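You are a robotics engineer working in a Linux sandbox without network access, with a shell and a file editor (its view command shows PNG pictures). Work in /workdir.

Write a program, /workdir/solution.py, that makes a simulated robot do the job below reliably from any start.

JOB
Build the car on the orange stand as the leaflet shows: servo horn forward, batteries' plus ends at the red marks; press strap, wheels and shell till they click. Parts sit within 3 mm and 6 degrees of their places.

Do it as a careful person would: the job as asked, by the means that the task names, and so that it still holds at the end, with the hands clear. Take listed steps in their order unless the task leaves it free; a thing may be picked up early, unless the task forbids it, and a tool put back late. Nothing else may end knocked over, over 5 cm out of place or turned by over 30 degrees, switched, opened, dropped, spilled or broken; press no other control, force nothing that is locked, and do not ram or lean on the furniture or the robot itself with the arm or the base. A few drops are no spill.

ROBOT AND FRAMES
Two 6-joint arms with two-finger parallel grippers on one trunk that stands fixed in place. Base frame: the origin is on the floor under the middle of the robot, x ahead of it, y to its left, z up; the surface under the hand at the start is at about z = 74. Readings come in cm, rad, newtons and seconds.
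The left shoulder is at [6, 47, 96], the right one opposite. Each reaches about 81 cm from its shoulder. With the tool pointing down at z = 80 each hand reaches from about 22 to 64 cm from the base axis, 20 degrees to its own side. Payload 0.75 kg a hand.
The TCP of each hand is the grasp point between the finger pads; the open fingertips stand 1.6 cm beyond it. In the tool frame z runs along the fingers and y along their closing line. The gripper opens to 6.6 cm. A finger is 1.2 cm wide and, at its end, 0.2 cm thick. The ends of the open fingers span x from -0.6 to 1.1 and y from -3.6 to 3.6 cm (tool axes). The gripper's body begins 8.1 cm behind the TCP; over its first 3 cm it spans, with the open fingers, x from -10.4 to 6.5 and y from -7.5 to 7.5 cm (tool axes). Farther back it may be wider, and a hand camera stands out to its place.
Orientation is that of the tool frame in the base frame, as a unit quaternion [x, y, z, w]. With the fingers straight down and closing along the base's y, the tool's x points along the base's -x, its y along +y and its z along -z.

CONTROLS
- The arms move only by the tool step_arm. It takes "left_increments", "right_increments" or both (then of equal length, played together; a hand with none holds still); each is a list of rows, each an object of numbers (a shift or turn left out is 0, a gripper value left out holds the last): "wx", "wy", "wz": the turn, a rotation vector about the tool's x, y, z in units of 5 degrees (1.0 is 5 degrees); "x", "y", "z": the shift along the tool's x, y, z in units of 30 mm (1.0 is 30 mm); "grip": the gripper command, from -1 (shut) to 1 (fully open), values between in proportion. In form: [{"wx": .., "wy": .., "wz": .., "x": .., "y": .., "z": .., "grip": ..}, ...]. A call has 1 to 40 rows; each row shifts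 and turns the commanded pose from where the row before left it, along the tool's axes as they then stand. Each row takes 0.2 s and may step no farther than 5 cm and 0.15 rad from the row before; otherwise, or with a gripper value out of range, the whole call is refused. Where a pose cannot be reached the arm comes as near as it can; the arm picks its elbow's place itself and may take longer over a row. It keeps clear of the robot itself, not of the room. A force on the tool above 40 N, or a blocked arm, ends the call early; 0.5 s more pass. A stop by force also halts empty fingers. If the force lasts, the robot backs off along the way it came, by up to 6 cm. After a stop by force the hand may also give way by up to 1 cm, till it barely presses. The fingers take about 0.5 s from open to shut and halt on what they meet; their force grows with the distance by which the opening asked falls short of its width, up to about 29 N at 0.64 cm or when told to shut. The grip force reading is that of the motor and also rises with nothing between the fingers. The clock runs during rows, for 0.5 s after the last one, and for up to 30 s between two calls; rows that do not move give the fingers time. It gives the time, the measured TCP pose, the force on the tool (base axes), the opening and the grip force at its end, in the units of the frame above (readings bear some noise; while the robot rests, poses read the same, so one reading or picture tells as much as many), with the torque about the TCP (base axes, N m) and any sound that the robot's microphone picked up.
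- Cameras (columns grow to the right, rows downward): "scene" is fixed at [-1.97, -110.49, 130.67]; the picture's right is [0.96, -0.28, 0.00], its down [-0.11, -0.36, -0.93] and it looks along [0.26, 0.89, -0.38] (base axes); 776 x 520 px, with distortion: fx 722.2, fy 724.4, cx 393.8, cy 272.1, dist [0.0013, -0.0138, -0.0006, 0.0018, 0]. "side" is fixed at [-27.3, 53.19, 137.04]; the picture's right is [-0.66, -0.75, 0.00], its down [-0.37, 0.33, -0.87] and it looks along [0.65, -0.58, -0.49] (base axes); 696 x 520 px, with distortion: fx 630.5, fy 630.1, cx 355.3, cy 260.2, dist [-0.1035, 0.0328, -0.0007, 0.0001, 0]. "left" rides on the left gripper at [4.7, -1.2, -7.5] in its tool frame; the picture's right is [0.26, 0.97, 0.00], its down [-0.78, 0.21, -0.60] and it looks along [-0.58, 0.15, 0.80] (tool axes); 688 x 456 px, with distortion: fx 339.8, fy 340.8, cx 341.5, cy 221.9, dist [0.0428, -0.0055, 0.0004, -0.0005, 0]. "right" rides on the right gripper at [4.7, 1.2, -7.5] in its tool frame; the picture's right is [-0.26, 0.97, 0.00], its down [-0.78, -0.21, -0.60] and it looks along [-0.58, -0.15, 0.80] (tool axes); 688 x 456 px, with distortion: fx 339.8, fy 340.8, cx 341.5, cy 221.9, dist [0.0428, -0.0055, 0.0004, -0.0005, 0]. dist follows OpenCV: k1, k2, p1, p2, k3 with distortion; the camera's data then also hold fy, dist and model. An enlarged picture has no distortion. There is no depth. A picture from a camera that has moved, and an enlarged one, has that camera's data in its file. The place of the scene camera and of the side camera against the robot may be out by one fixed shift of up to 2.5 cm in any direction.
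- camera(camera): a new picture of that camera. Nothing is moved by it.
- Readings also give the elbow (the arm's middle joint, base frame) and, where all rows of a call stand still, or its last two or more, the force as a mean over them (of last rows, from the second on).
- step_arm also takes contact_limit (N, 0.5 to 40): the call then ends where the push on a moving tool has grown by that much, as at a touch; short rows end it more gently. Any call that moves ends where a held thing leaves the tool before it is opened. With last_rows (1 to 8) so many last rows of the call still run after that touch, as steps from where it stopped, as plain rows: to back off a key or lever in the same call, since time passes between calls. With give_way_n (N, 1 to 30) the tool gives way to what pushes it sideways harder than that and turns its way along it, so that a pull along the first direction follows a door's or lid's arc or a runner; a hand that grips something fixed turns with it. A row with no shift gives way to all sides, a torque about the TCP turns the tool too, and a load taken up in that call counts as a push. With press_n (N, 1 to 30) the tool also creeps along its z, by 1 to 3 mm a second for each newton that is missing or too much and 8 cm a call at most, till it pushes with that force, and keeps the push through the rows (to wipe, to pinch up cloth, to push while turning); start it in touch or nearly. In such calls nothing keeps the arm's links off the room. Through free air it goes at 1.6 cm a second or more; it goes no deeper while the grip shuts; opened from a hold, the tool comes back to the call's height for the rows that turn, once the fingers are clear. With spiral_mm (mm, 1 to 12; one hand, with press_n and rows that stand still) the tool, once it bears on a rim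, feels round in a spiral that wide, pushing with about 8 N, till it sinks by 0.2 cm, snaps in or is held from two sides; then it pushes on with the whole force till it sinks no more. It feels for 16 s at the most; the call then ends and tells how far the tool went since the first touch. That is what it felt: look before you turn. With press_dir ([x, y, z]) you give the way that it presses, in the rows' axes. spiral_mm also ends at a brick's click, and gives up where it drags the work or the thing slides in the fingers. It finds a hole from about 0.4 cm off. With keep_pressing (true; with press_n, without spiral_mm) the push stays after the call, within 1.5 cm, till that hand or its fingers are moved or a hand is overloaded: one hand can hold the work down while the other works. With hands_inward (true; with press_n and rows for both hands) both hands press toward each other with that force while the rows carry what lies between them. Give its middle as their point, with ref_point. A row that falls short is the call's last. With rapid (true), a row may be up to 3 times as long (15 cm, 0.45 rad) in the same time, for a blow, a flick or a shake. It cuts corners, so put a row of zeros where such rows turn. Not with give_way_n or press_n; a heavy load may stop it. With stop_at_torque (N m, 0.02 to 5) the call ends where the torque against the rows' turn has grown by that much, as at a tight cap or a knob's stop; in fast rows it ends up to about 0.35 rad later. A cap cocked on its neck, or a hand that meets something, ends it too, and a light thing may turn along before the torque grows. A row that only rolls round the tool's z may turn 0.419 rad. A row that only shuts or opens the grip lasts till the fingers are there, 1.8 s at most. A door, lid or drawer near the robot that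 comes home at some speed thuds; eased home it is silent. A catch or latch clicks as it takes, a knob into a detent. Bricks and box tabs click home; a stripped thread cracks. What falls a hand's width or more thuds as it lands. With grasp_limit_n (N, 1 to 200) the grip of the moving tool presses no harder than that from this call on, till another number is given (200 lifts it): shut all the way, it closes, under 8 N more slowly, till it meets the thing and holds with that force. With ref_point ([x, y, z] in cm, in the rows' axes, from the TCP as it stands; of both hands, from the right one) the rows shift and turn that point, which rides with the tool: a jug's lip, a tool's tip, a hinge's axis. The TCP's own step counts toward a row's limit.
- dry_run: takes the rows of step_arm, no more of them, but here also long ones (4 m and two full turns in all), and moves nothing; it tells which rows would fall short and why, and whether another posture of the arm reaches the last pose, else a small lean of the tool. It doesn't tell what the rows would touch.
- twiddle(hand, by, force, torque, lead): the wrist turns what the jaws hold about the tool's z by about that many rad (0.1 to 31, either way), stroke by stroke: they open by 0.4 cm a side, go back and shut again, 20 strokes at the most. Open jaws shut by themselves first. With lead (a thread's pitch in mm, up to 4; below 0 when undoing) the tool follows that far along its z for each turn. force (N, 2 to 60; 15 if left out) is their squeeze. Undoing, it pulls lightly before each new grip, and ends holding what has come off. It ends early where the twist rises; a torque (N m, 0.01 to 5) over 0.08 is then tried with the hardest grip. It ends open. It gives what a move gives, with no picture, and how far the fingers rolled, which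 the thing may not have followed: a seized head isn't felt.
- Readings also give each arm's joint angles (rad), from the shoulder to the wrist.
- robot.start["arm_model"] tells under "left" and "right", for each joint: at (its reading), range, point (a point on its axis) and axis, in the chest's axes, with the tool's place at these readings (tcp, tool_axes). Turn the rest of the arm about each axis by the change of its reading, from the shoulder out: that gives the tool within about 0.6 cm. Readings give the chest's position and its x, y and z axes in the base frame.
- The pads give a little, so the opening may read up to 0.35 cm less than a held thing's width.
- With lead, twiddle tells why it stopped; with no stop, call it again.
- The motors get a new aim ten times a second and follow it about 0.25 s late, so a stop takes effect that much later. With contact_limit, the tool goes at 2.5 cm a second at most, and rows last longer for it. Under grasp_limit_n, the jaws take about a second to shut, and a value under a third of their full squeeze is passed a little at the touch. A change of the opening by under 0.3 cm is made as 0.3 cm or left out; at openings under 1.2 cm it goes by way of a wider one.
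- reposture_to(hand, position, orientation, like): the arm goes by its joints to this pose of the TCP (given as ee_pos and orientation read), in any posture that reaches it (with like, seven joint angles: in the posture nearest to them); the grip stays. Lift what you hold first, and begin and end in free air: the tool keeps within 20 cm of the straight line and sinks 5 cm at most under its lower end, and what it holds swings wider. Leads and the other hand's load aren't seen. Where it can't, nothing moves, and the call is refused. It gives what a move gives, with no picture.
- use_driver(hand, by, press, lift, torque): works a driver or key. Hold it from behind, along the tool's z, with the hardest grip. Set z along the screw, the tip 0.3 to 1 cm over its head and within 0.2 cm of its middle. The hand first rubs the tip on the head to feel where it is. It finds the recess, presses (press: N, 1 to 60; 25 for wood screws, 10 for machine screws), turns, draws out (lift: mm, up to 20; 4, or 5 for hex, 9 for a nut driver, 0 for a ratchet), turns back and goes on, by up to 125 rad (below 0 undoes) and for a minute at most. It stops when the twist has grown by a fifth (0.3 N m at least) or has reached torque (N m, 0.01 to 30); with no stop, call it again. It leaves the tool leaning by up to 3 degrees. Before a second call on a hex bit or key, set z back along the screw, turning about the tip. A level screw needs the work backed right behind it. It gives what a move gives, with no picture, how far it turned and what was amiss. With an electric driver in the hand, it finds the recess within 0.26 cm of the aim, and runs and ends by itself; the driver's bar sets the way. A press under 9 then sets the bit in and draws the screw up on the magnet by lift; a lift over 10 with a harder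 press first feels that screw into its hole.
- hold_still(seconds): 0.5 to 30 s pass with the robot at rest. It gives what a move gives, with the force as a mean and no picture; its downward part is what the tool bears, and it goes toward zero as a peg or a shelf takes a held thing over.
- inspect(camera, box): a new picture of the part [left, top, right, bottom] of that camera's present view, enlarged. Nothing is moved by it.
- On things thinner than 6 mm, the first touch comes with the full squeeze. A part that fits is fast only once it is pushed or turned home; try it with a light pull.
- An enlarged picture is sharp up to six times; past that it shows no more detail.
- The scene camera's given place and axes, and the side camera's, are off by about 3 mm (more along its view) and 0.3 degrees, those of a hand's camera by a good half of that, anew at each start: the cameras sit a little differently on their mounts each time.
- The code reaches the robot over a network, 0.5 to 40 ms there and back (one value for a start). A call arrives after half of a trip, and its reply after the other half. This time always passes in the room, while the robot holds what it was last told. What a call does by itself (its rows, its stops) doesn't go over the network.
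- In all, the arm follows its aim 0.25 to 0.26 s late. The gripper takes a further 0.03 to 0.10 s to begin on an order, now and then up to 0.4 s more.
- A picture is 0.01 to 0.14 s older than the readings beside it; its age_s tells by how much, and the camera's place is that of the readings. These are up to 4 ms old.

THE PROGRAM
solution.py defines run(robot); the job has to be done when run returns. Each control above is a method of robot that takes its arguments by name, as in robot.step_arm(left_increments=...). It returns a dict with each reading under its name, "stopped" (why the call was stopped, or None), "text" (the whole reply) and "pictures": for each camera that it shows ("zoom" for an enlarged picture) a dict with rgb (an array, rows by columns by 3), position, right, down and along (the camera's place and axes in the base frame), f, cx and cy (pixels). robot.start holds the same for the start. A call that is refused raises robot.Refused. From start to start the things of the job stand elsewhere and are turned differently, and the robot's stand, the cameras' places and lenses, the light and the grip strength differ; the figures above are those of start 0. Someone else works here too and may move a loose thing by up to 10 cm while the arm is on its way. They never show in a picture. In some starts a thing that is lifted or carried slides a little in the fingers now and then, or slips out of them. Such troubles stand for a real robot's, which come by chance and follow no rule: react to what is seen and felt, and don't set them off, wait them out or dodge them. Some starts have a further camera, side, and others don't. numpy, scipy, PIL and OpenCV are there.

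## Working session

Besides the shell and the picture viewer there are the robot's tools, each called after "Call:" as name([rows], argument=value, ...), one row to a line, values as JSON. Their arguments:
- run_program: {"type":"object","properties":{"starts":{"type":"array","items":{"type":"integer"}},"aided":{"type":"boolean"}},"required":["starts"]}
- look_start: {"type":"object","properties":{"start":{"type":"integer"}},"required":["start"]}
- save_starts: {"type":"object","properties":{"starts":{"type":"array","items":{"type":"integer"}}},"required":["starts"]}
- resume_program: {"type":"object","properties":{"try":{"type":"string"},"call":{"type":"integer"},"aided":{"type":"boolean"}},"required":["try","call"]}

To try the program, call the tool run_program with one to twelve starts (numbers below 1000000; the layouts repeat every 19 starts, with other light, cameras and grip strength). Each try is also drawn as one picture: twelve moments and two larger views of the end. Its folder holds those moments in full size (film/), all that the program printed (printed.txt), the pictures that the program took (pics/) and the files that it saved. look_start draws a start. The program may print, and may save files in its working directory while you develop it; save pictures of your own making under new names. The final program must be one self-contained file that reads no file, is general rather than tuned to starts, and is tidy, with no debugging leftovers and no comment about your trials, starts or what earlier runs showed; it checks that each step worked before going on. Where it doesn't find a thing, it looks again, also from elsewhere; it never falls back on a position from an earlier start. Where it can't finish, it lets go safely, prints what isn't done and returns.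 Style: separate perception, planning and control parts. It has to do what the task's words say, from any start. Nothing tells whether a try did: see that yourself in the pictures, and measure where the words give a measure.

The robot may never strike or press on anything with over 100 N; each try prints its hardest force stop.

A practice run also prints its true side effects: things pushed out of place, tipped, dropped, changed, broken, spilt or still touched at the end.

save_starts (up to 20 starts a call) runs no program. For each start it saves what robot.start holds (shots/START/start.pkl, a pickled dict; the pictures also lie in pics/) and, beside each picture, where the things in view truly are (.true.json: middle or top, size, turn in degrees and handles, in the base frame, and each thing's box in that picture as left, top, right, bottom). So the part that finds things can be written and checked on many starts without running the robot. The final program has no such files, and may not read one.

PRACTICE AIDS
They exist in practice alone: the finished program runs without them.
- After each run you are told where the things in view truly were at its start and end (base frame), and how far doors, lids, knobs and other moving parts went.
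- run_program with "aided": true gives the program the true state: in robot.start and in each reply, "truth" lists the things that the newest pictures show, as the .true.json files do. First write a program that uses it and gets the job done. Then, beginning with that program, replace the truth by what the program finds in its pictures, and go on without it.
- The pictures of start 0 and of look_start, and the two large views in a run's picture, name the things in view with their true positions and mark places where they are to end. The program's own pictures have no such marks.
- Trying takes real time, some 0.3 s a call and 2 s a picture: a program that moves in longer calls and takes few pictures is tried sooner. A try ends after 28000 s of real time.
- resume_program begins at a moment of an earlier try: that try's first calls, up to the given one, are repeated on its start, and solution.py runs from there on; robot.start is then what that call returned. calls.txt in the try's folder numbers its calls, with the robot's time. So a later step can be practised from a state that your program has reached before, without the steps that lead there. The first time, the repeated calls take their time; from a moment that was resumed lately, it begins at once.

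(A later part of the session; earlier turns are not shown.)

View /workdir/dev/s.png

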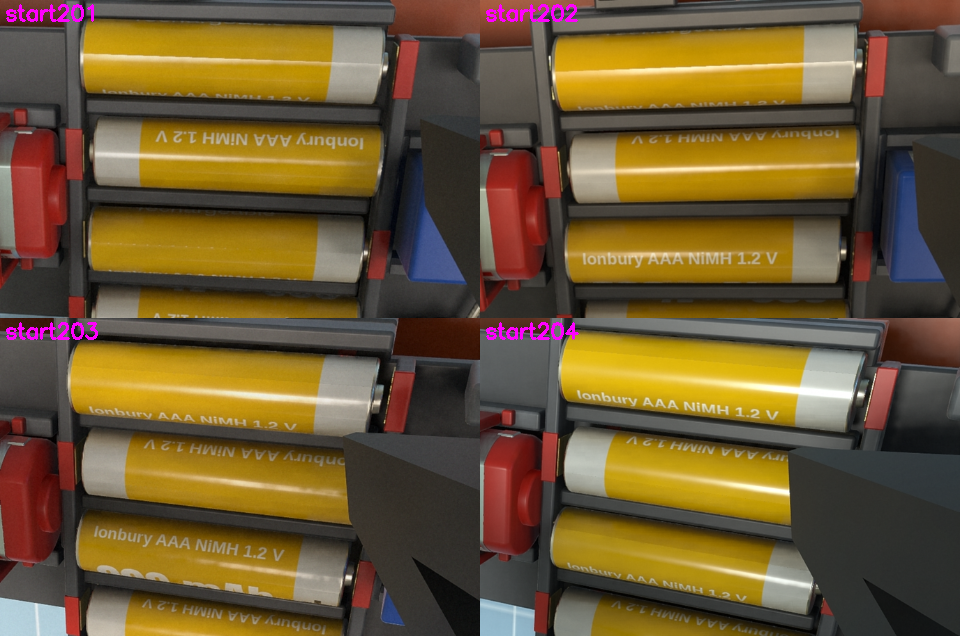

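```bash
cd /workdir; sed -n 900,1400p solution.py
```

```text
        slid, scores = zip(*(patch.match(frame) for patch in patches))
        sights = unit([carry(other, shape.middle) for other in slid] - eyes)
        across = np.eye(3) - sights[:, :, None] * sights[:, None]
        middle = np.linalg.solve(across.sum(0), np.einsum("kij,kj->i", across, eyes))
        miss = np.linalg.norm(across[0] @ (middle - eyes[0]))
        return shifted(frame, middle - carry(frame, shape.middle)), sum(scores) * tukey(miss, 0.4 * shape.radius)

    def best(frames):
        return sorted(map(match, frames), key=lambda pair: -pair[1])

    chosen = []
    for frame, _ in best(frame for frame, _ in best(pose(spot - way @ shape.middle, way) for way in kind.attitudes())[:150]):
        if len(chosen) < 10 and all(kind.misfit(frame, other) > 0.5 * shape.radius for other in chosen):
            chosen.append(frame)
    for span in (9 * DEG, 5 * DEG, 3 * DEG):
        chosen = [best(nudged(frame, np.r_[0, 0, 0, span * axis]) for axis in (0 * X, X, Y, Z, -X, -Y, -Z))[0][0] for frame in chosen]
    return [Sighting(views, shape, frame, stiffness(0.5, 10 * DEG), obstacles, 0.2 + 0.06 * shape.radius) for frame in chosen]


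# ======================================================================================
# Perception: what is where
# ======================================================================================

def find_fingers(views, opening):
    """The camera's pose from the fingertips, as views of the open fingers show it. Their frames are the stated one."""
    fingers = Shape(finger_solids(opening)[::2])
    knuckles = [(Shape(finger_solids(opening)[1::2], -0.6), np.eye(4))]
    starts = [pose(shift) for shift in np.vstack([np.zeros(3), 0.3 * np.eye(3), -0.3 * np.eye(3)])]
    fits = [fit_shape(views, fingers, start, stiffness(0.3, 0.4 * DEG), knuckles, 0.35, np.eye(4)) for start in starts]
    frame, score, _ = max(fits, key=lambda fit: fit[1])
    return inverse(frame) @ views[0].frame, score


def find_leaflet(views, stand):
    """The leaflet's pose behind the stand that best parts what looks like paper from what looks like mat."""
    eyes, points, votes = [], [], []
    for view in views:
        rows, columns = np.mgrid[2:view.height:5, 2:view.width:5].reshape(2, -1)
        spots = view.on_plane(np.c_[columns, rows], TABLE_Z)
        local = carry(inverse(stand), spots)
        near = (np.abs(local[:, 0] - 12) < 7) & (np.abs(local[:, 1]) < 34)
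        near[near] = ~hidden(view, spots[near], [(STAND, stand)])
        eyes.append(view.frame[:3, 3]), points.append(spots[near])
        votes.append((0.3 + 0.7 * colours(view)["paper"] - 1.3 * colours(view)["mat"])[rows, columns][near])

    def frame(place):
        return stand @ flat_pose(place[0], place[1], -CHASSIS_HEIGHT, place[2] * DEG)

    def score(place):
        local = inverse(frame(place))
        return sum(vote[LEAFLET.hides(carry(local, eye), carry(local, spots))].sum() for eye, spots, vote in zip(eyes, points, votes))

    place = np.array([11.0, 0, 0])
    for span in (8, 3, 1.5):
        for axis in (1, 0, 2):
            place = max((place + step * np.eye(3)[axis] for step in sorted(np.linspace(-span, span, 13), key=abs)), key=score)
    return frame(place)


def spokes_up_front(views, frame, obstacles, before=None):
    """A wheel's pose turned so that its spokes are on the side where a view shows them; its other face is dark.
    Where no view shows a face, they stay on the side where they were before."""
    turned = frame @ flat_pose(0, 0, 0, math.pi)
    eyes = [carry(inverse(frame), view.frame[:3, 3]) for view in views]
    for view, eye in sorted(zip(views, eyes), key=lambda pair: -abs(unit(pair[1])[1])):
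        angles = np.linspace(0, math.pi, 40) * np.sign(eye[2])
        rim = np.c_[np.cos(angles), 0 * angles, np.sin(angles)]
        rings = carry(frame, np.multiply.outer((0.6, 0.7, 0.78, 0.95, 1.05), rim) + 0.48 * np.sign(eye[1]) * Y)
        clear = ~hidden(view, rings.reshape(-1, 3), obstacles).reshape(5, -1).any(0)
        if abs(unit(eye)[1]) > 0.15 and np.count_nonzero(clear) > 9:
            light = sample(paint_map(view, "grey"), view.project(rings[:, clear]))
            return frame if (np.percentile(light[:3], 75) - np.median(light[3:]) > 0.2) == (eye[1] > 0) else turned
    return turned if before is not None and frame[:3, 1] @ before[:3, 1] < 0 else frame


def refit(views, shape, frame, prior, obstacles, steps):
    """A sighting of a shape near a pose, sought from each of these steps. The farther off, the crisper it has to be."""
    def merit(fit):
        step = difference(fit[0], frame)
        return fit[2] - 0.15 * (np.linalg.norm(step[:3]) + min(shape.radius, 2) * np.linalg.norm(step[3:]))

    best = max((fit_shape(views, shape, nudged(frame, step), prior, obstacles, 0.25) for step in steps), key=merit)
    return Sighting(views, shape, best[0], prior, obstacles, 0.05)


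def find_held(view, part, tool):
    """Sights a part between the fingers, where it can slide and swivel but not move along their closing line."""
    axes = tool[:3, :3]
    prior = stiffness((0.2, 0.04, 0.12), np.array([1, 3, 1.5]) * DEG, axes)
    steps = [np.r_[axes @ (x, 0, z), swivel * DEG * axes[:, 1]]
             for x, z, swivel in itertools.product((-0.3, 0, 0.3), (-0.25, 0, 0.25, 0.5), (-10, 0, 10))]
    return max((refit([view], shape, tool @ part.held, prior, [], steps) for shape in part.kind.gripped), key=lambda seen: seen.crispness)


class Part:
    """`propped` tells that it does not simply lie flat, `held` is its pose in the hand, `step` is set once it is seated,
    `views` have shown it since it was last touched, `confirmed` tells that a search has found it in the same place again,
    and `barred` are the tool poses at which it could not be taken."""

    def __init__(self, kind, frame, propped=False, views=()):
        self.kind, self.frame, self.propped, self.views = kind, frame, propped, list(views)
        self.step = self.held = None
        self.confirmed, self.barred = False, []

    @property
    def middle(self):
        return carry(self.frame, self.kind.shape.middle)


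class Scene:
    CELL = 0.5

    def __init__(self):
        self.base, self.stand = np.eye(4), None
        self.fixtures = []
        self.racks = []
        self.parts = []
        self.last_seen = {}
        axes = [np.arange(low, high, self.CELL) for low, high in REACHABLE.T]
        self.cells = np.stack(np.meshgrid(*axes, [TABLE_Z], indexing="ij"), -1)[:, :, 0]
        self.bare = np.zeros(self.cells.shape[:2], bool)

    def shapes(self, *without):
        return [(part.kind.shape, part.frame) for part in self.parts if part not in without]

    def obstacles(self, *without):
        stand = [] if self.stand is None else [(STAND, self.stand)]
        return stand + [(PLINTH, self.base)] + self.fixtures + self.racks + self.shapes(*without)

    def loose(self, kind):
        return [part for part in self.parts if part.kind is kind and part.step is None]

    def forget(self, part):
        self.parts.remove(part)
        self.last_seen[part.kind] = part.middle

    def note_sought(self, part):
        """After a search for a part that did not show from close by. It keeps its place unless it has turned up."""
        for other in self.loose(part.kind):
            other.confirmed |= part.kind.misfit(other.frame, part.frame) < 1.0
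        if self.missing(part.kind):
            self.parts.append(part)

    def undone(self):
        return [step for step in STEPS if not any(part.step is step for part in self.parts)]

    def note_seated(self, part):
        """A part that needs no press may have fallen right into a seat."""
        kind = part.kind
        for step in self.undone():
            if step.kind is kind and not kind.clicks and kind.misfit(part.frame, self.stand @ step.seat) < kind.play:
                part.step, part.frame = step, self.stand @ step.seat

    def missing(self, kind):
        return sum(step.kind is kind for step in STEPS) - sum(part.kind is kind for part in self.parts)

    def has_racks(self, kind):
        shape, count = (WHEEL_RACK, 2) if kind is WHEELS else (BATTERY_RACK, 1)
        return sum(known is shape for known, _ in self.racks) == count

    def on_chassis(self, spot):
        local = carry(inverse(self.stand), spot)
        return abs(local[0]) < 7.5 and abs(local[1]) < 4 and local[2] > -1

    def by_stand(self, spot):
        return (np.abs(carry(inverse(self.stand), spot)[:2]) < (10, 7)).all()

    def floor(self, spot):
        """The point under a spot on which a part would lie."""
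        for height, supports in ((0.53, [(STAND, self.stand)]), (0.4, self.racks)):
            if any(shape.depth(carry(inverse(frame), (*spot[:2], TABLE_Z + 0.2))) < 0 for shape, frame in supports):
                return np.r_[spot[:2], TABLE_Z + height]
        return np.r_[spot[:2], TABLE_Z]

    def vacant(self, *without):
        """The cells where nothing is known to stand."""
        points = self.cells + 0.3 * Z
        return np.all([shape.bounds.depth(carry(inverse(frame), points)) > 0.15 for shape, frame in self.obstacles(*without)], axis=0)

    def in_sight(self, view):
        """The cells where a view would show a small part whole."""
        points = self.cells + 0.8 * Z
        local = carry(inverse(view.frame), points)
        seen = (local[..., 2] > 1) & (np.linalg.norm(local, axis=-1) < 42) & view.inside(view.pixels(local), 10)
        seen[seen] = ~hidden(view, points[seen], [])
        seen = cv2.erode(seen.astype(np.uint8), np.ones((7, 7), np.uint8)) > 0
        seen[seen] = ~hidden(view, points[seen], self.obstacles())
        return seen

    def note_base(self, first, second):
        """The robot's base lies midway between where its two arms make it out to be."""
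        self.base = nudged(first, difference(second, first) / 2)

    def note_mat(self, view):
        local = carry(inverse(view.frame), self.cells)
        pixels = view.pixels(local)
        self.bare |= (local[..., 2] > 1) & view.inside(pixels, 4) & (sample(cv2.blur(colours(view)["mat"], (5, 5)), pixels) > 0.4)

    def note_racks(self, view):
        """Finds racks. A wheel is taken to stand in each cradle, spokes outward, until a close look tells more."""
        cells = blobs(view, "yellow", TABLE_Z + 1, BATTERIES.areas, self.obstacles())
        for kind, shape, areas, least in ((BATTERIES, BATTERY_RACK, (40, 130), 0.25), (WHEELS, WHEEL_RACK, (12, 60), 0.7)):
            spots = blobs(view, "rack", TABLE_Z + 0.4, areas, self.obstacles(), self.racks)
            for spot in spots + ([np.median(cells, axis=0)] if shape is BATTERY_RACK and len(cells) > 2 else []):
                if self.has_racks(kind):
                    break
                seen = recognise([view], shape, np.r_[spot[:2], TABLE_Z], [np.eye(4)], self.obstacles())
                if seen.beats(0.85, least, 0.5):
                    outward = seen.frame[:3, 1] @ (seen.frame - self.stand)[:3, 3] > 0
                    frame = seen.frame @ flat_pose(0, 0, 0, 0 if outward else math.pi)
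                    self.racks.append((shape, frame))
                    if shape is WHEEL_RACK:
                        self.parts += [Part(WHEELS, frame @ pose((0, y, 1.63)), propped=True) for y in (-2.3, 2.3)]

    def note_stand(self, views):
        """The stand's pose by one arm's present views, which cancels the error in that camera's place.
        It is sought from several sides, because the two edges of a thin wall are easily mixed up."""
        prior = stiffness((0.15, 0.15, 0.03), np.array([0.05, 0.05, 0.3]) * DEG)
        fits = [fit_shape(views, STAND, shifted(self.stand, 0.22 * way), prior, self.shapes(), 0.15) for way in (0 * X, X, Y, -X, -Y)]
        frame, score, _ = max(fits, key=lambda fit: fit[2] - 0.25 * np.linalg.norm(difference(fit[0], self.stand)[:3]))
        if score < 0.5:
            return self.stand
        self.stand = nudged(self.stand, 0.4 * difference(frame, self.stand))
        for part in self.parts:
            if part.step is not None:
                part.frame = self.stand @ part.step.seat
        return frame

    def spots(self, view, kind):
        """Places in a view where a part of this kind may be that is not known yet."""
        height = TABLE_Z + max(0.9, kind.shape.middle[2] + kind.rests[0][2, 3])
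        return blobs(view, kind.paint, height, kind.areas, self.obstacles(), self.racks + self.fixtures if kind is WHEELS else [])

    def spots_on_chassis(self, view, kind):
        """Places on the chassis where a view shows more of a kind's paint than the known things account for."""
        alike = [(shape if shape is kind.shape else shape.painted(kind.paint), frame) for shape, frame in self.obstacles()
                 if shape is kind.shape or kind.paint in shape.paints]
        return [spot for spot in blobs(view, kind.paint, self.stand[2, 3] + 1, kind.areas, [], alike) if self.on_chassis(spot)]

    def sight_lying(self, views, kind, spot, rests, obstacles):
        """A sighting of a part that lies in one of these ways on whatever is under it."""
        floor, finalists = self.floor(spot), 12 if kind is WHEELS else 4 * len(rests) - 1
        seen = recognise(views, kind.shape, floor, rests, obstacles, finalists=finalists)
        under = self.floor(carry(seen.frame, kind.shape.middle))
        return seen if under[2] == floor[2] else recognise(views, kind.shape, under, rests, obstacles, finalists=finalists)

    def identify(self, view, kind, spot, known=None):
        """The part that an enlarged view shows at a spot, or None. `known` is the one that was there before."""
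        obstacles, sightings, fallen = self.obstacles(known), [], kind in self.last_seen
        if known is not None and (known.propped or fallen):
            steps = [np.r_[0.4 * shift, 0, 0, 0] for shift in (0 * X, X, Y, -X, -Y)]
            sightings.append(refit([view], kind.shape, known.frame, PROPPED if known.propped else ON_TABLE, obstacles, steps))
        for rests in (kind.rests[:1], kind.rests[1:]):
            if rests and not self.on_chassis(spot) and (fallen or all(seen.merit < 1.3 for seen in sightings)):
                sightings.append(self.sight_lying([view], kind, spot, rests, obstacles))
        seen = max(sightings, key=lambda seen: seen.merit)
        unmoved = known is not None and np.linalg.norm(carry(seen.frame, kind.shape.middle) - known.middle) < 0.6
        earlier = known.views[:3] if unmoved and fallen else []
        seen = max(sightings, key=lambda seen: seen.merit + sum(
            Sighting([other], kind.shape, seen.frame, PROPPED, obstacles, 0.1).merit for other in earlier))
        edges, visible = (0.55, 0.3) if known is not None else (0.78 if fallen else 0.55, 0.55)
        if not seen.beats(edges, 0.1, visible) or seen.merit < 0.88:
            return None
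        frame = spokes_up_front([view], seen.frame, obstacles, known and known.frame) if kind is WHEELS else seen.frame
        return Part(kind, frame, known is not None and known.propped and seen is sightings[0], [view] + earlier)

    def identify_askew(self, views, kind, spot):
        """The part that enlarged views from two sides show near a spot, lying on anything and anyhow; or None."""
        known, points = self.obstacles(), np.vstack([kind.shape.middles, kind.shape.corners])
        covers = known + [(kind.backdrop, part.frame) for part in self.parts if part.kind is kind]
        sightings = [seen for seen in recognise_askew(views, kind, spot, covers)
                     if -0.25 - 0.04 * kind.shape.radius < room(carry(seen.frame, points), 0, known) < 1.0]
        seen = askew = max(sightings, key=lambda seen: seen.merit + seen.crispness, default=None)
        if askew is not None and askew.frame[2, 3] < self.stand[2, 3] - 1:
            flat = self.sight_lying(views, kind, carry(askew.frame, kind.shape.middle), kind.rests, covers)
            seen = flat if flat.merit > askew.merit - 0.05 else askew
        if seen is None or not seen.beats(0.55, 0.1, 0.3) or seen.merit < 0.88:
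            return None
        part = Part(kind, spokes_up_front(views, seen.frame, known) if kind is WHEELS else seen.frame, seen is askew, views)
        self.note_seated(part)
        return part

    def find_near(self, views, part):
        """Sights a part that may sit askew near its pose on the chassis."""
        steps = [np.r_[shift, 0, 0, 0] for shift in 0.4 * np.array([0 * Z, Z, Z + X, Z - X, Z + Y, Z - Y, 2 * Z])]
        return refit(views, part.kind.shape, part.frame, stiffness(0.2, 5 * DEG), self.obstacles(part), steps)


# ======================================================================================
# Planning: the arm's geometry, and where it truly is for given readings
# ======================================================================================

def about_y(angle):
    c, s = math.cos(angle), math.sin(angle)
    return np.array([[c, 0, s], [0, 1, 0], [-s, 0, c]])


def about_z(angle):
    c, s = math.cos(angle), math.sin(angle)
    return np.array([[c, -s, 0], [s, c, 0], [0, 0, 1]])


class Linkage:
    """Waist, shoulder, elbow and a roll-pitch-roll wrist."""
    JOINTS = [0, 1, 3, 4, 5, 6]

    def __init__(self, model, chest):
        points = np.array(model["point"])
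        upper, fore, hand = points[3] - points[1], points[5] - points[3], model["tcp"] - points[5]
        self.root = chest @ pose(points[1])
        self.lengths = np.linalg.norm([upper, fore, hand], axis=1)
        self.crook = math.atan2(upper @ unit(fore * (1, 1, 0)), upper[2]) - model["at"][1]
        self.limits = np.array(model["range"])[self.JOINTS]

    def tool(self, joints):
        upper, fore, hand = self.lengths
        waist = about_z(joints[0])
        forearm = waist @ about_y(joints[1] + joints[2])
        rotation = forearm @ about_z(joints[3]) @ about_y(joints[4]) @ about_z(joints[5])
        elbow = upper * waist @ about_y(joints[1] + self.crook)[:, 2]
        return self.root @ pose(elbow + fore * forearm[:, 2] + hand * rotation[:, 2], rotation)

    def joints(self, frame):
        """The joint angles for a tool pose, with the elbow up and the wrist unflipped; None beyond reach."""
        upper, fore, hand = self.lengths
        local = inverse(self.root) @ frame
        wrist = local[:3, 3] - hand * local[:3, 2]
        cosine = (wrist @ wrist - upper ** 2 - fore ** 2) / (2 * upper * fore)
        if abs(cosine) >= 1:
            return None
        bend, waist = math.acos(cosine), math.atan2(wrist[1], wrist[0])
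        slope = (math.atan2(math.hypot(wrist[0], wrist[1]), wrist[2])
                 - math.atan2(fore * math.sin(bend), upper + fore * cosine))
        rest = about_y(-slope - bend) @ about_z(-waist) @ local[:3, :3]
        return np.array([waist, slope - self.crook, bend + self.crook, math.atan2(rest[1, 2], rest[0, 2]),
                         math.acos(np.clip(rest[2, 2], -1, 1)), math.atan2(rest[2, 1], -rest[2, 0])])

    def loads(self, joints):
        """How heavily the arm's weight bears on each joint, as a share of the most that it can."""
        upper, fore = math.sin(joints[1] + self.crook), math.sin(joints[1] + joints[2])
        forearm = about_y(joints[1] + joints[2])
        wrist = forearm @ about_z(joints[3])
        hand = wrist @ about_y(joints[4])[:, 2]
        lever = np.array([-hand[1], hand[0], 0])
        return np.array([0, 0.55 * upper + 0.37 * fore + 0.08 * lever[1], 0.82 * fore + 0.18 * lever[1],
                         lever @ forearm[:, 2], lever @ wrist[:, 1], 0])


class Calibration:
    """Joint zeros, sag, the stand's place and the camera's seat, fitted to what the grid shows."""
    SPREADS = np.r_[[2.5 * DEG] * 6, [0.4 * DEG] * 6, 1.5, 1.5, 0.3, [0.5 * DEG] * 3, [0.2] * 3, [0.2 * DEG] * 3]
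    NOISE = np.r_[[0.04] * 3, [0.1 * DEG] * 3]

    def __init__(self, linkage, seat, mount):
        """`seat` is the camera's pose as stated from the read tool, `mount` its pose from the fingertips."""
        self.linkage, self.seat, self.mount = linkage, seat, mount
        self.values = np.zeros(len(self.SPREADS))
        self.covariance = np.diag(self.SPREADS ** 2)
        self.sightings = []
        self.origin = np.zeros(3)

    def ends(self, values):
        root = self.linkage.root
        stand = shifted(root @ nudged(np.eye(4), values[12:18]) @ inverse(root), self.origin)
        return stand, nudged(self.seat, values[18:24])

    @property
    def base(self):
        """The robot's base frame in the world."""
        return self.ends(self.values)[0]

    def camera(self, joints, values=None):
        values = self.values if values is None else values
        stand, seat = self.ends(values)
        return stand @ self.linkage.tool(joints + values[:6] + values[6:12] * self.linkage.loads(joints)) @ seat

    def tool(self, joints):
        return self.camera(joints) @ inverse(self.mount)

    def joints(self, frame):
        """The joint readings at which the tool truly has this pose; None beyond reach."""
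        stand, seat = self.ends(self.values)
        true = self.linkage.joints(inverse(stand) @ frame @ self.mount @ inverse(seat))
        if true is None:
            return None
        joints = true - self.values[:6]
        return joints - self.values[6:12] * self.linkage.loads(joints)

    def motion(self, joints):
        """How the tool moves with each joint."""
        here = self.tool(joints)
        return np.array([difference(self.tool(joints + step), here) for step in 1e-5 * np.eye(6)]).T / 1e-5

    def jacobian(self, joints):
        here = self.camera(joints)
        return np.array([difference(self.camera(joints, self.values + step), here)
                         for step in 1e-4 * np.eye(len(self.values))]).T / 1e-4

    def expected(self, joints, seen):
        """Where the camera should be, given how it is seen to be turned and how high it is."""
        here, jacobian = self.camera(joints), self.jacobian(joints)
        spread = jacobian @ self.covariance @ jacobian.T + np.diag(self.NOISE ** 2)
        gain = np.linalg.solve(spread[2:, 2:], spread[2:, :2]).T
        return here[:2, 3] + gain @ difference(seen, here)[2:]

    def learn(self, joints, seen):
        """Takes in a camera pose. The newest one counts most, so the model is truest where the arm is."""
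        for _ in range(1 if len(self.sightings) > 3 else 3):
            jacobian = self.jacobian(joints)
            newest = jacobian / self.NOISE[:, None], (difference(seen, self.camera(joints)) + jacobian @ self.values) / self.NOISE
            rows = np.vstack([np.diag(1 / self.SPREADS), 4 * newest[0]] + [s[0] for s in self.sightings])
            sides = np.concatenate([0 * self.SPREADS, 4 * newest[1]] + [s[1] for s in self.sightings])
            self.covariance = np.linalg.inv(rows.T @ rows)
            self.values = self.covariance @ rows.T @ sides
        self.sightings.append(newest)


# ======================================================================================
# Planning: room for the hand, grips and routes
# ======================================================================================

SNUG, LET_GO = 0.3, 0.18
STEEPEST = 78 * DEG
RELAY_COST = 2.5
PLANNING_TIME = 12


def ring(xs, ys, z, across, along):
    """Points round a rectangle."""
    grid = np.stack(np.meshgrid(np.linspace(*xs, across), np.linspace(*ys, along), [z], indexing="ij"), -1)[:, :, 0]
    return np.vstack([grid[0], grid[-1], grid[1:-1, 0], grid[1:-1, -1]])


FINGER_POINTS = np.vstack(
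    [ring((-0.495 - 0.36 * up, 0.495 + 0.195 * up), (0.1 * up, 0.15 + 0.45 * up), -up, 5 + int(0.7 * up), 2 + int(0.5 * up))
     for up in (0, 0.2, 0.45, *np.arange(0.75, 5.2, 0.4))]
    + [ring((-2.9, 2.7), (0.4, 2.5), -up, 5, 3) for up in (5.7, 7, 8.5)])
BODY_POINTS = np.vstack(
    [ring((-3.5, 3.5), (-7.5, 7.5), -up, 4, 8) for up in (9.7, 13, 17)]
    + [ring((2.8, 7.2), (-3.4, 3.4), -up, 3, 4) for up in (7.8, 10, 12.5)]
    + [ring((-10.8, -4), (-3, 3), -up, 4, 4) for up in (10.5, 14, 18)]
    + [ring((-4.5, 4.5), (-4.5, 4.5), -up, 4, 4) for up in (21, 25)])


def hand_points(opening):
    finger = FINGER_POINTS + opening / 2 * Y
    return np.vstack([finger, finger * (1, -1, 1), BODY_POINTS])


HAND_MARGINS = 0.02 + 0.01 * np.minimum(-hand_points(0)[:, 2], 10) ** 2


def hand_room(tool, opening, obstacles):
    return room(carry(tool, hand_points(opening)), HAND_MARGINS, obstacles)


def table_room(tools, opening):
    """For many tool poses at once, the hand's room over the table."""
    return (tools[:, 2, :3] @ hand_points(opening).T - HAND_MARGINS).min(1) + tools[:, 2, 3] - TABLE_Z


def lean_cost(tool):
    lean = math.acos(np.clip(-tool[2, 2], -1, 1))
    return (lean / (15 * DEG)) ** 2 if lean < STEEPEST else np.inf


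def strain(arm, tool):
    """How awkward a pose is for the arm; infinite beyond its safe reach."""
    joints = arm.calibration.joints(tool) if lean_cost(tool) < np.inf else None
    if joints is None:
        return np.inf
    low, high = arm.linkage.limits.T
    bend = joints[2] - arm.linkage.crook
    if (joints < low + 0.08).any() or (joints > high - 0.08).any() or bend < 0.3 or joints[4] < 0.25:
        return np.inf
    return lean_cost(tool) + 30 * max(0.0, 0.93 - bend) ** 2 + 0.1 * abs(joints[5])


class Placing:
    """The ways for an arm to hold a part at any of some poses. `entry` is the way that the tool leaves them, or None if it
    backs out along itself, and `barred` are tool poses that have failed there."""

    def __init__(self, arm, kind, frames, obstacles, spare, entry=Z, lead=2.0, margin=0.0, barred=()):
        self.arm, self.kind, self.obstacles, self.spare, self.margin, self.barred = arm, kind, obstacles, spare, margin, barred
        self.frames = np.vstack([frame @ kind.twins for frame in frames])
        self.entry, self.lead = entry, lead
        self.known = {}

    def away(self, tool, distance):
        """The tool's pose when it has left by this distance or, backing out, risen by it."""
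        return shifted(tool, distance * (tool[:3, 2] / tool[2, 2] if self.entry is None else self.entry))

    def best(self, grip):
        """The cost and the part's pose, of all its twins, that suit this grip best."""
        if grip not in self.known:
            self.known[grip] = np.inf, None
            tools = self.frames @ grip.frame
            usable = np.nonzero(tools[:, 2, 2] < -math.cos(STEEPEST))[0]
            usable = usable[table_room(tools[usable], grip.width + self.spare) > self.margin]
            for k in usable[np.argsort(tools[usable, 2, 2])]:
                if lean_cost(tools[k]) < self.known[grip][0]:
```

```bash
cd /workdir; sed -n 1400,1860p solution.py
```

```text
                if lean_cost(tools[k]) < self.known[grip][0]:
                    cost = max(strain(self.arm, tools[k]), strain(self.arm, self.away(tools[k], self.lead)))
                    if cost < self.known[grip][0] and self.fits(tools[k], grip.width):
                        self.known[grip] = cost, self.frames[k]
        return self.known[grip]

    def ease(self, origin=None):
        """The least cost of any grip, with that of its lean where the part is to come from."""
        leans = [0 if origin is None else min(0.5 * lean_cost(origin @ grip.frame), 100) for grip in self.kind.grips]
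        return min(grip.cost + lean + self.best(grip)[0] for grip, lean in zip(self.kind.grips, leans))

    def fits(self, tool, width):
        if any(np.linalg.norm(difference(tool, other) * (1, 1, 1, 3, 3, 3)) < 0.6 for other in self.barred):
            return False
        return all(hand_room(frame, opening, self.obstacles) > self.margin for frame, opening in
                   ((tool, width), (tool, width + self.spare), *((self.away(tool, share * self.lead), width) for share in (0.5, 1))))


def best_grip(kind, first, second):
    """The grip that serves both placings at the least cost, with that cost; the grip is None if none does."""
    best = np.inf, None
    known, fresh = sorted(((second, 1.0), (first, 0.5)), key=lambda pair: -len(pair[0].known))
    for grip in sorted(kind.grips, key=lambda g: g.cost):
        cost = grip.cost
        for placing, weight in (known, fresh):
            if cost < best[0]:
                cost += weight * placing.best(grip)[0]
        if cost < best[0]:
            best = cost, grip
    return best


def between(start, end, step=0.07):
    count = max(1, math.ceil(np.abs(end - start).max() / step))
    return [start + (end - start) * (k + 1) / count for k in range(count)]


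def straight(arm, start, end, spacing=1.0):
    """Postures along the straight line between two tool poses; None where it leaves the arm's reach."""
    step = difference(end, start)
    count = max(1, math.ceil(np.linalg.norm(step[:3]) / spacing))
    path = [arm.calibration.joints(nudged(start, step * (k + 1) / count)) for k in range(count)]
    return None if any(joints is None for joints in path) else path


def raised(arm, tool, height, retreat):
    """The posture for a tool pose lifted to a height and drawn towards the shoulder, farther if its reach needs it."""
    inward = unit((arm.linkage.root[:3, 3] - tool[:3, 3]) * (1, 1, 0))
    for extra in np.arange(0, 12, 0.5):
        joints = arm.calibration.joints(shifted(tool, max(0, height - tool[2, 3]) * Z + (retreat + extra) * inward))
        if joints is not None and joints[2] - arm.linkage.crook > 0.25:
            return joints
    return None


def low_ways(arm, start, goal):
    """Corners of ways that stay near the table, and turn the hand there, before they climb to the goal."""
    first, sunk = arm.calibration.joints(start), raised(arm, shifted(goal, (start - goal)[2, 3] * Z), 0, 0)
    if sunk is None or first is None or goal[2, 3] < start[2, 3] + 3:
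        return
    for share, lift, extra in sorted(itertools.product((0.8, 0.7, 0.6, 0.45, 0.3), (0, 2.2), (0, 1.5)),
                                     key=lambda way: way[0] * way[1] + (1 - way[0]) * (6 + way[2])):
        foot = arm.calibration.tool(np.r_[(first + share * (sunk - first))[:5], sunk[5]])
        low, high = start[2, 3] + lift, goal[2, 3] + extra
        yield [raised(arm, tool, height, 0) for tool, height in ((start, low), (foot, low), (foot, high), (goal, high))]


def high_ways(arm, start, goal):
    for height, retreat in ((0, 0), (80, 0), (83, 0), (85, 0), (87, 0), (85, 4), (90, 0), (90, 6), (94, 10), (100, 14)):
        yield [raised(arm, tool, height, retreat) for tool in (start, goal)]


def route(arm, start, goal, points, obstacles, laden):
    """Postures from one tool pose to another that keep the points clear. It climbs no more than it has to."""
    margins = np.clip(0.7 - 0.08 * points[:, 2], 0.7, 1.5)
    best = -np.inf, None
    for corners in itertools.chain(low_ways(arm, start, goal) if laden else (), high_ways(arm, start, goal)):
        stops = [arm.calibration.joints(start), *corners, arm.calibration.joints(goal)]
        if any(joints is None for joints in stops):
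            continue
        path = [joints for a, b in zip(stops, stops[1:]) if np.abs(a - b).max() > 1e-3 for joints in between(a, b)]
        tools = [arm.calibration.tool(joints) for joints in path]
        care = [np.clip(min(np.abs(difference(tool, end)).max() for end in (start, goal)) / 3 - 0.1, -0.1, 1) for tool in tools]
        clear = room(np.array([carry(tool, points) for tool in tools]), np.outer(care, margins), obstacles) if path else 1
        if clear > 0:
            return path
        best = max(best, (clear, path), key=lambda pair: pair[0])
    return best[1] if best[0] > -0.4 else None


def raised_pose(arm, tool, rise):
    joints = raised(arm, tool, tool[2, 3] + rise, 0)
    return shifted(tool, rise * Z) if joints is None else arm.calibration.tool(joints)


def hover_pose(arm, tool, obstacles):
    """The nearest pose behind a tool pose at which the hand has room to open fully."""
    hovers = [tool @ pose(-distance * Z) for distance in (3.5, 5, 6.5, 8)]
    return next((hover for hover in hovers if hand_room(hover, FULL_OPENING, obstacles) > 0 and strain(arm, hover) < np.inf), hovers[0])


def widest_opening(tool, grip, obstacles, least=SNUG, margin=0.0):
    """An opening at which the fingers are well clear both of the part and of what is round it."""
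    spares = (spare for spare in (1.8, 1.3, 0.9, 0.6) if hand_room(tool, grip.width + spare + 0.2, obstacles) > margin)
    return min(FULL_OPENING, grip.width + next(spares, least))


def pointing_down(position, yaw=0.0, lean=0.0):
    return pose(position, about_z(yaw) @ about_y(math.pi - lean))


def blocked(eye, spot, obstacles):
    """Whether something stands between the eye and the spot's near surroundings."""
    end = spot + 3 * unit(eye - spot)
    return any(shape.hides(carry(inverse(frame), eye), carry(inverse(frame), [end]))[0] for shape, frame in obstacles)


def vantage(arm, spot, obstacles, unlike=None):
    """A tool pose from which the camera sees the spot ahead of the fingers, and from another side than the view `unlike`;
    None if the arm has none."""
    mount = arm.calibration.mount
    sight = mount[:3, :3] @ unit((0, -0.3, 1))
    options = []
    for distance, lean, yaw in itertools.product((28, 32, 24), (0, 12, 24, 36, 48), (0, -25, -50, 25)):
        tool = pointing_down(spot, arm.sign * yaw * DEG, lean * DEG) @ pose(-mount[:3, 3] - distance * sight)
        if unlike is None or tool[:3, :3] @ sight @ unit(spot - unlike.frame[:3, 3]) < math.cos(22 * DEG):
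            options.append((strain(arm, tool) + abs(yaw) / 25 + abs(distance - 28) / 4, tool))
    usable = [(cost + 6 * blocked((tool @ mount)[:3, 3], spot + Z, obstacles), tool) for cost, tool in options
              if cost < np.inf and tool[2, 3] > TABLE_Z + 12 and room(carry(tool, hand_points(FULL_OPENING)), 3.0, obstacles) > 0]
    return min(usable, key=lambda option: option[0])[1] if usable else None


def side_glance(arm, obstacles):
    """A tool pose from which the camera sees from another side what is now under the fingers; None if the arm has none."""
    for roll, back in itertools.product((75, -75, 50, -50, 25, -25), (3, 1)):
        tool = arm.tool @ pose(rotation=about_z(roll * DEG)) @ pose((back, 0, -0.5))
        if strain(arm, tool) < np.inf and room(carry(tool, hand_points(FULL_OPENING)), 1.0, obstacles) > 0:
            return tool
    return None


class Move:
    """One arm takes a part from `source` to `target` with one grip, and from there it falls into `landing` (all poses of
    the part); `step` is None for the mat."""

    def __init__(self, part, first, second, step=None, surcharge=0.0):
        cost, self.grip = best_grip(part.kind, first, second)
        self.arm, self.part, self.step, self.cost = first.arm, part, step, cost + surcharge
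        self.first, self.second = first, second
        self.mishaps, self.strayed = 0, np.zeros(3)
        if self.grip is not None:
            self.source, self.target = first.best(self.grip)[1], second.best(self.grip)[1]
            self.landing = second.frames[0]


def lying(arm, part, scene, *frames):
    """The placing of a loose part. The hand backs out from under the chassis, and from under a part that it lets topple."""
    spot = frames[0][:3, 3]
    spare, entry = (SNUG, Z) if scene.on_chassis(spot) else (0.8, None if scene.by_stand(spot) or len(frames) > 1 else Z)
    return Placing(arm, part.kind, frames, scene.obstacles(part), spare, entry, 2.0 + (len(frames) > 1), barred=part.barred)


def stopovers(scene, part, rest, arms):
    """Poses at which the part can lie on the bare mat, the handiest for these arms first."""
    free, options = (scene.bare & scene.vacant(part)).astype(np.uint8), []
    reach = math.ceil(np.linalg.norm(part.kind.shape.corners, axis=1).max() / scene.CELL)
    stretch = sum(np.maximum(np.linalg.norm((scene.cells - arm.linkage.root[:3, 3])[..., :2], axis=-1) - 46, 0) ** 2 for arm in arms)
    stretch += 0.02 * np.linalg.norm(scene.cells - part.middle, axis=-1) ** 2
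    for yaw in np.arange(0, 360, 30) * DEG:
        corners = carry(flat_pose(0, 0, 0, yaw) @ rest, part.kind.shape.corners)[:, 1::-1] / scene.CELL + reach
        footprint = cv2.fillConvexPoly(np.zeros((2 * reach + 1,) * 2, np.uint8), cv2.convexHull(np.round(corners).astype(np.int32)), 1)
        clearance = scene.CELL * cv2.distanceTransform(cv2.erode(free, footprint, borderValue=0), cv2.DIST_L2, 3)
        costs = np.where(clearance > 0.9, stretch + 150 * np.maximum(2 - clearance, 0), np.inf)
        cells = np.argwhere((costs < np.inf))
        cells = cells[np.argsort(costs[tuple(cells.T)])]
        options += [(costs[tuple(cell)], scene.cells[tuple(cell)], yaw) for cell in cells[np.unique(cells // 4, axis=0, return_index=True)[1]]]
    return [flat_pose(*spot, yaw) @ rest for _, spot, yaw in sorted(options, key=lambda option: option[0])[:400]]


def plan_relay(scene, part, source, goal, twice=True):
    """The best move to the mat from where the goal can be reached, if need be by one more such move.
    Failing that, it is one that leaves the part in the open and as upright as can be."""
    kind, moves, tipped = part.kind, [], part.kind.tilt(part.frame) > 0.3
    for rest in kind.rests:
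        headway = (50 if kind.tilt(rest) < kind.tilt(part.frame) - 0.3 else 100 if twice else np.inf) + kind.tilt(rest)
        stops, least, patience, deadline = [], np.inf, np.inf, time.process_time() + PLANNING_TIME
        for frame in stopovers(scene, part, rest, (source.arm, goal.arm)):
            onward = RELAY_COST + min(best_grip(kind, lying(goal.arm, part, scene, frame), goal)[0], headway)
            if onward < least:
                stops.append((onward, lying(source.arm, part, scene, frame, *kind.askew(frame) * tipped)))
                moves.append(Move(part, source, stops[-1][1], surcharge=onward))
                least = min(least, moves[-1].cost)
            patience = min(patience, 72 if least < np.inf else np.inf) - 1
            if not patience or time.process_time() > deadline:
                break
        if twice and stops and least > 4 * RELAY_COST and rest is kind.rests[0]:
            onward, stop = min(stops[:24], key=lambda pair: pair[0] + pair[1].ease(part.frame if tipped else None))
            first = plan_relay(scene, part, source, stop, False)
            if first is not None:
                first.cost += onward
                moves.append(first)
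        if any(move.cost < np.inf for move in moves) or not tipped:
            break
    return min((move for move in moves if move.cost < np.inf), key=lambda move: move.cost, default=None)


def plan_put_down(scene, move):
    """Where the part can be laid with the hold that it has now, if need be with a little fall; None if nowhere."""
    arm, part = move.arm, move.part
    grip = Grip(inverse(part.held), move.grip.width, 0)
    places = [[] if scene.on_chassis(move.source[:3, 3]) else [move.source]]
    for frames in itertools.chain(places, (stopovers(scene, part, rest, [arm])[:72] for rest in part.kind.rests)):
        for lift in (0, 0.25, 0.5):
            options = [Placing(arm, part.kind, [shifted(frame, lift * Z)], scene.obstacles(part), SNUG).best(grip) for frame in frames]
            if any(cost < np.inf for cost, _ in options):
                return min(options, key=lambda option: option[0])[1]
    return None


def plan_among(scene, step, parts, arms, active):
    """The best move for one of these parts: to the seat if one grip serves well, otherwise to a better place on the mat."""
    kind = step.kind
    seat, entry = scene.stand @ step.release, scene.stand[:3, :3] @ step.entry
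    obstacles = scene.obstacles(*parts) if len(parts) == 1 else scene.obstacles()
    seats = {arm: Placing(arm, kind, [seat], obstacles, LET_GO, entry, kind.lead, kind.berth) for arm in arms}
    sources = [(part, lying(arm, part, scene, part.frame)) for arm in arms for part in parts]
    moves = [Move(part, source, seats[source.arm], step, 0.5 * (source.arm is not active)) for part, source in sources]
    if min(move.cost for move in moves) > RELAY_COST + 2:
        for part, source in sorted(sources, key=lambda pair: pair[1].ease())[:2]:
            if source.ease() < np.inf and (len(moves) == len(sources) or min(move.cost for move in moves) > 50):
                moves += filter(None, [plan_relay(scene, part, source, min(seats.values(), key=Placing.ease))])
    return min((move for move in moves if move.cost < np.inf), key=lambda move: move.cost, default=None)


def plan_move(scene, step, arms, active):
    """The next move for a step, or None. A part that has fallen by the stand is taken before the others."""
    loose = scene.loose(step.kind)
    fallen = [part for part in loose if scene.by_stand(part.middle)]
    choices = [[part] for part in fallen] + [[part for part in loose if part not in fallen]]
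    return next(filter(None, (plan_among(scene, step, parts, arms, active) for parts in choices if parts)), None)


# ======================================================================================
# Control: one arm
# ======================================================================================

STILL = {"x": 0.0}


def grip_row(width):
    return {"grip": float(np.clip(2 * width / FULL_OPENING - 1, -1, 1))}


class Setback(Exception):
    """Something did not go as planned; the step can be tried again."""


class Interrupted(Setback):
    """A move ended early."""


class Friction:
    """Each joint rests within a band round its aim; the band's middle and width are learnt as it moves."""
    PRIOR = DEG * np.array([[0, 0, 0.13, 0], [0, 1.7, 0.5, 0.85], [0, 0.35, 0.15, 0.22],
                            [0, 0, 0.12, 0], [0, 0, 0.12, 0], [0, 0, 0.12, 0]])
    SPREADS = DEG * np.array([[0.02, 0.01, 0.1, 0.01], [0.3, 0.6, 0.2, 0.4], [0.15, 0.25, 0.1, 0.15],
                              [0.05, 0.1, 0.1, 0.05], [0.05, 0.1, 0.1, 0.05], [0.02, 0.01, 0.1, 0.01]])

    def __init__(self, linkage):
        self.linkage = linkage
        self.values = self.PRIOR.copy()
        self.covariances = np.array([np.diag(s ** 2) for s in self.SPREADS])

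    def terms(self, joints, drive):
        loads = self.linkage.loads(joints)
        return np.c_[np.ones(6), loads, -drive, -drive * np.abs(loads)]

    def aim(self, joints, drive):
        """The aim that leaves the joints here when they move with this sign (0 holds them)."""
        return joints - (self.terms(joints, drive) * self.values).sum(1)

    def learn(self, joints, aim, moved):
        drive = np.sign(moved)
        surprise = self.aim(joints, drive) - aim
        for joint, terms in enumerate(self.terms(joints, drive)):
            if abs(moved[joint]) > 0.3 * DEG and abs(surprise[joint]) < 1.5 * DEG:
                spread = self.covariances[joint] @ terms
                gain = spread / (terms @ spread + (0.2 * DEG) ** 2)
                self.values[joint] += gain * surprise[joint]
                self.covariances[joint] += np.diag(0.001 * self.SPREADS[joint] ** 2) - np.outer(gain, spread)


class Arm:
    LEAST_SLIP = DEG * np.array([0, 0.35, 0.35, 0.6, 0.7, 0.5])
    STIFFNESS = np.array([180, 270, 250, 55, 70, 30])

    def __init__(self, robot, side):
        start = robot.start
        self.robot, self.side = robot, side
        self.sign = 1 if side == "left" else -1
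        chest = pose(start["chest position"], Rotation.from_matrix(np.transpose(start["chest axes"])).as_matrix())
        self.linkage = Linkage(start["arm_model"][side], chest)
        self.friction = Friction(self.linkage)
        self.heard = ""
        self.read(start)
        self.aim = self.reading
        seat = inverse(self.reading) @ View(start["pictures"][side]).stated
        self.calibration = Calibration(self.linkage, seat, inverse(FINGERTIPS) @ seat)

    def read(self, reply):
        self.reply = reply
        self.reading = pose(reply[self.side + "_ee_pos"], Rotation.from_quat(reply[self.side + "_orientation"]).as_matrix())
        self.joints = self.linkage.joints(self.reading)
        self.opening = reply[self.side + "_grip_width"]

    @property
    def tool(self):
        return self.calibration.tool(self.joints)

    @property
    def clicked(self):
        return "snap" in self.heard or "click" in self.heard

    def rows_to(self, aim, pace=3.0):
        """Rows that take the commanded pose to this aim, at `pace` cm a row at most. They are rounded as the robot
        rounds them, so that the commanded pose stays known."""
        start, rows = self.aim, []
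        step = difference(self.linkage.tool(aim), start)
        count = max(1, math.ceil(max(np.linalg.norm(step[:3]) / pace, np.linalg.norm(step[3:]) / min(0.14, 0.1 * pace))))
        for k in range(count):
            local = inverse(self.aim) @ nudged(start, step * (k + 1) / count)
            shift, twist = local[:3, 3].round(2), turn_vector(local[:3, :3]).round(4)
            rows.append(dict(zip(("x", "y", "z", "wx", "wy", "wz"), np.r_[shift / 3, twist / (5 * DEG)].tolist())))
            self.aim = self.aim @ pose(shift, turn(twist))
        return rows

    def play(self, rows):
        for first in range(0, len(rows), 40):
            self.read(self.robot.step_arm(**{self.side + "_increments": rows[first:first + 40]}))
            self.heard += str(self.reply.get("heard", ""))
            if self.reply["stopped"]:
                self.aim = self.reading
                raise Interrupted(self.reply["stopped"])

    def follow(self, path, pace=2.5, opening=None):
        """Moves through a list of postures, leading each joint by its friction, and rests at the last."""
        rows, last = [], self.joints
        for joints in path:
            moved, last = joints - last, joints
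            aim = self.friction.aim(joints, np.clip(moved / (0.1 * DEG), -1, 1))
            rows += self.rows_to(aim, pace)
        if rows:
            if opening is not None:
                rows[0].update(grip_row(opening))
            self.play(rows + [STILL] * 3 + self.rows_to(self.friction.aim(last, np.zeros(6))))
            self.friction.learn(self.joints, aim, moved)

    def hold(self):
        self.play(self.rows_to(self.friction.aim(self.joints, np.zeros(6))))

    def sync(self):
        """Sets the aim outright, which is needed wherever the robot may have changed it."""
        self.aim = self.linkage.tool(self.friction.aim(self.joints, np.zeros(6)))
        try:
            self.read(self.robot.reposture_to(hand=self.side, position=self.aim[:3, 3].tolist(),
                                              orientation=Rotation.from_matrix(self.aim[:3, :3]).as_quat().tolist()))
        except self.robot.Refused:
            self.aim = self.reading

    def stroke(self, goal, pace=0.22):
        """A short straight move. Joints slip in jerks, so those with little to do stay stuck and the rest make up for them."""
        joints = self.calibration.joints(goal)
        if joints is None:
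            raise Setback("the hand cannot reach")
        weights = np.r_[[1 / 0.02] * 3, [1 / (0.6 * DEG)] * 3]
        motion = self.calibration.motion(joints) * weights[:, None]
        stuck = np.abs(joints - self.joints) < self.LEAST_SLIP
        left_out = motion[:, stuck] @ (joints - self.joints)[stuck]
        joints[stuck] = self.joints[stuck]
        joints[~stuck] += np.linalg.lstsq(motion[:, ~stuck], left_out, rcond=None)[0]
        drive = np.clip((joints - self.joints) / (0.03 * DEG), -1, 1)
        self.play(self.rows_to(self.friction.aim(self.joints, drive)) + self.rows_to(self.friction.aim(joints, drive), pace) + [STILL] * 2)
        return difference(goal, self.tool)[:3]

    def push(self, force):
        """Bears on what the tool touches with this force, by aiming each joint beyond it."""
        levers = self.calibration.motion(self.joints)[:3].T
        drive = np.clip(1.3 * levers @ unit(force) / np.maximum(np.linalg.norm(levers, axis=1), 3), -1, 1) ** 3
        aim = self.friction.aim(self.joints, drive) + levers @ force / 100 / self.STIFFNESS
        self.play(self.rows_to(aim, 1.0) + [STILL] * 3)

    def slide(self, goal, opening=None):
        path = straight(self, self.tool, goal)
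        if path is None:
            raise Setback("the hand cannot reach")
        self.follow(path, 1.0, opening)

    def set_opening(self, width):
        self.play([grip_row(width)])

    def holds(self, grip):
        return -0.45 < self.opening - grip.width < 0.3

    def look(self, *spots):
        """The hand camera's picture, then an enlarged one of each set of world points."""
        joints = self.joints
        views = [View(self.robot.camera(camera=self.side)["pictures"][self.side], self.calibration.camera(joints))]
        seen = camera_from_grid(views[0], views[0].frame)
        if seen is not None:
            expected = self.calibration.expected(joints, seen)
            seen[:2, 3] = expected + wrap(seen[:2, 3] - expected, GRID)
            self.calibration.learn(joints, seen)
            views[0].frame = seen
        views[0].mat = mat_colour(views[0])
        views[0].hand = [(Shape(finger_solids(self.opening), -0.08), views[0].frame @ inverse(self.calibration.mount))]
        return views + [self.zoom(views[0], points) for points in spots]

    def zoom(self, wide, points):
        view = View(self.robot.inspect(camera=self.side, box=wide.box_round(points))["pictures"]["zoom"], wide.frame)
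        view.mat, view.hand = wide.mat, wide.hand
        return view


class Approach:
    """Strokes towards a tool pose from the side `back`. Each allows for how far the free ones before it missed."""

    def __init__(self, arm, goal, back):
        self.arm, self.goal, self.back = arm, goal, back
        self.misses = []

    @property
    def error(self):
        return difference(self.arm.tool, self.goal)[:3]

    @property
    def gap(self):
        return self.error @ self.back

    def stroke(self, start, end, aside=0.0):
        """Strokes between two distances from the goal, and returns how far it missed its aim."""
        offset = aside + sum(self.misses) / (len(self.misses) + 0.5)
        self.arm.stroke(shifted(self.goal, start * self.back + offset), 1.0)
        return self.arm.stroke(shifted(self.goal, end * self.back + offset))

    def rehearse(self, end):
        miss = self.stroke(end + 1.1, end)
        if np.abs(miss).max() < 0.5:
            self.misses.append(miss)

    def settle(self, tolerance, tries=8):
        """Goes all the way, again and again until it rests within the tolerance (in the tool's axes). False if it never does."""
        blocked = 0
        for _ in range(tries):
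            self.rehearse(0.0)
            blocked = blocked + 1 if self.gap > 0.4 else 0
            if blocked > 1:
                break
            if self.within(tolerance):
                self.arm.hold()
                if self.within(tolerance):
                    return True
```

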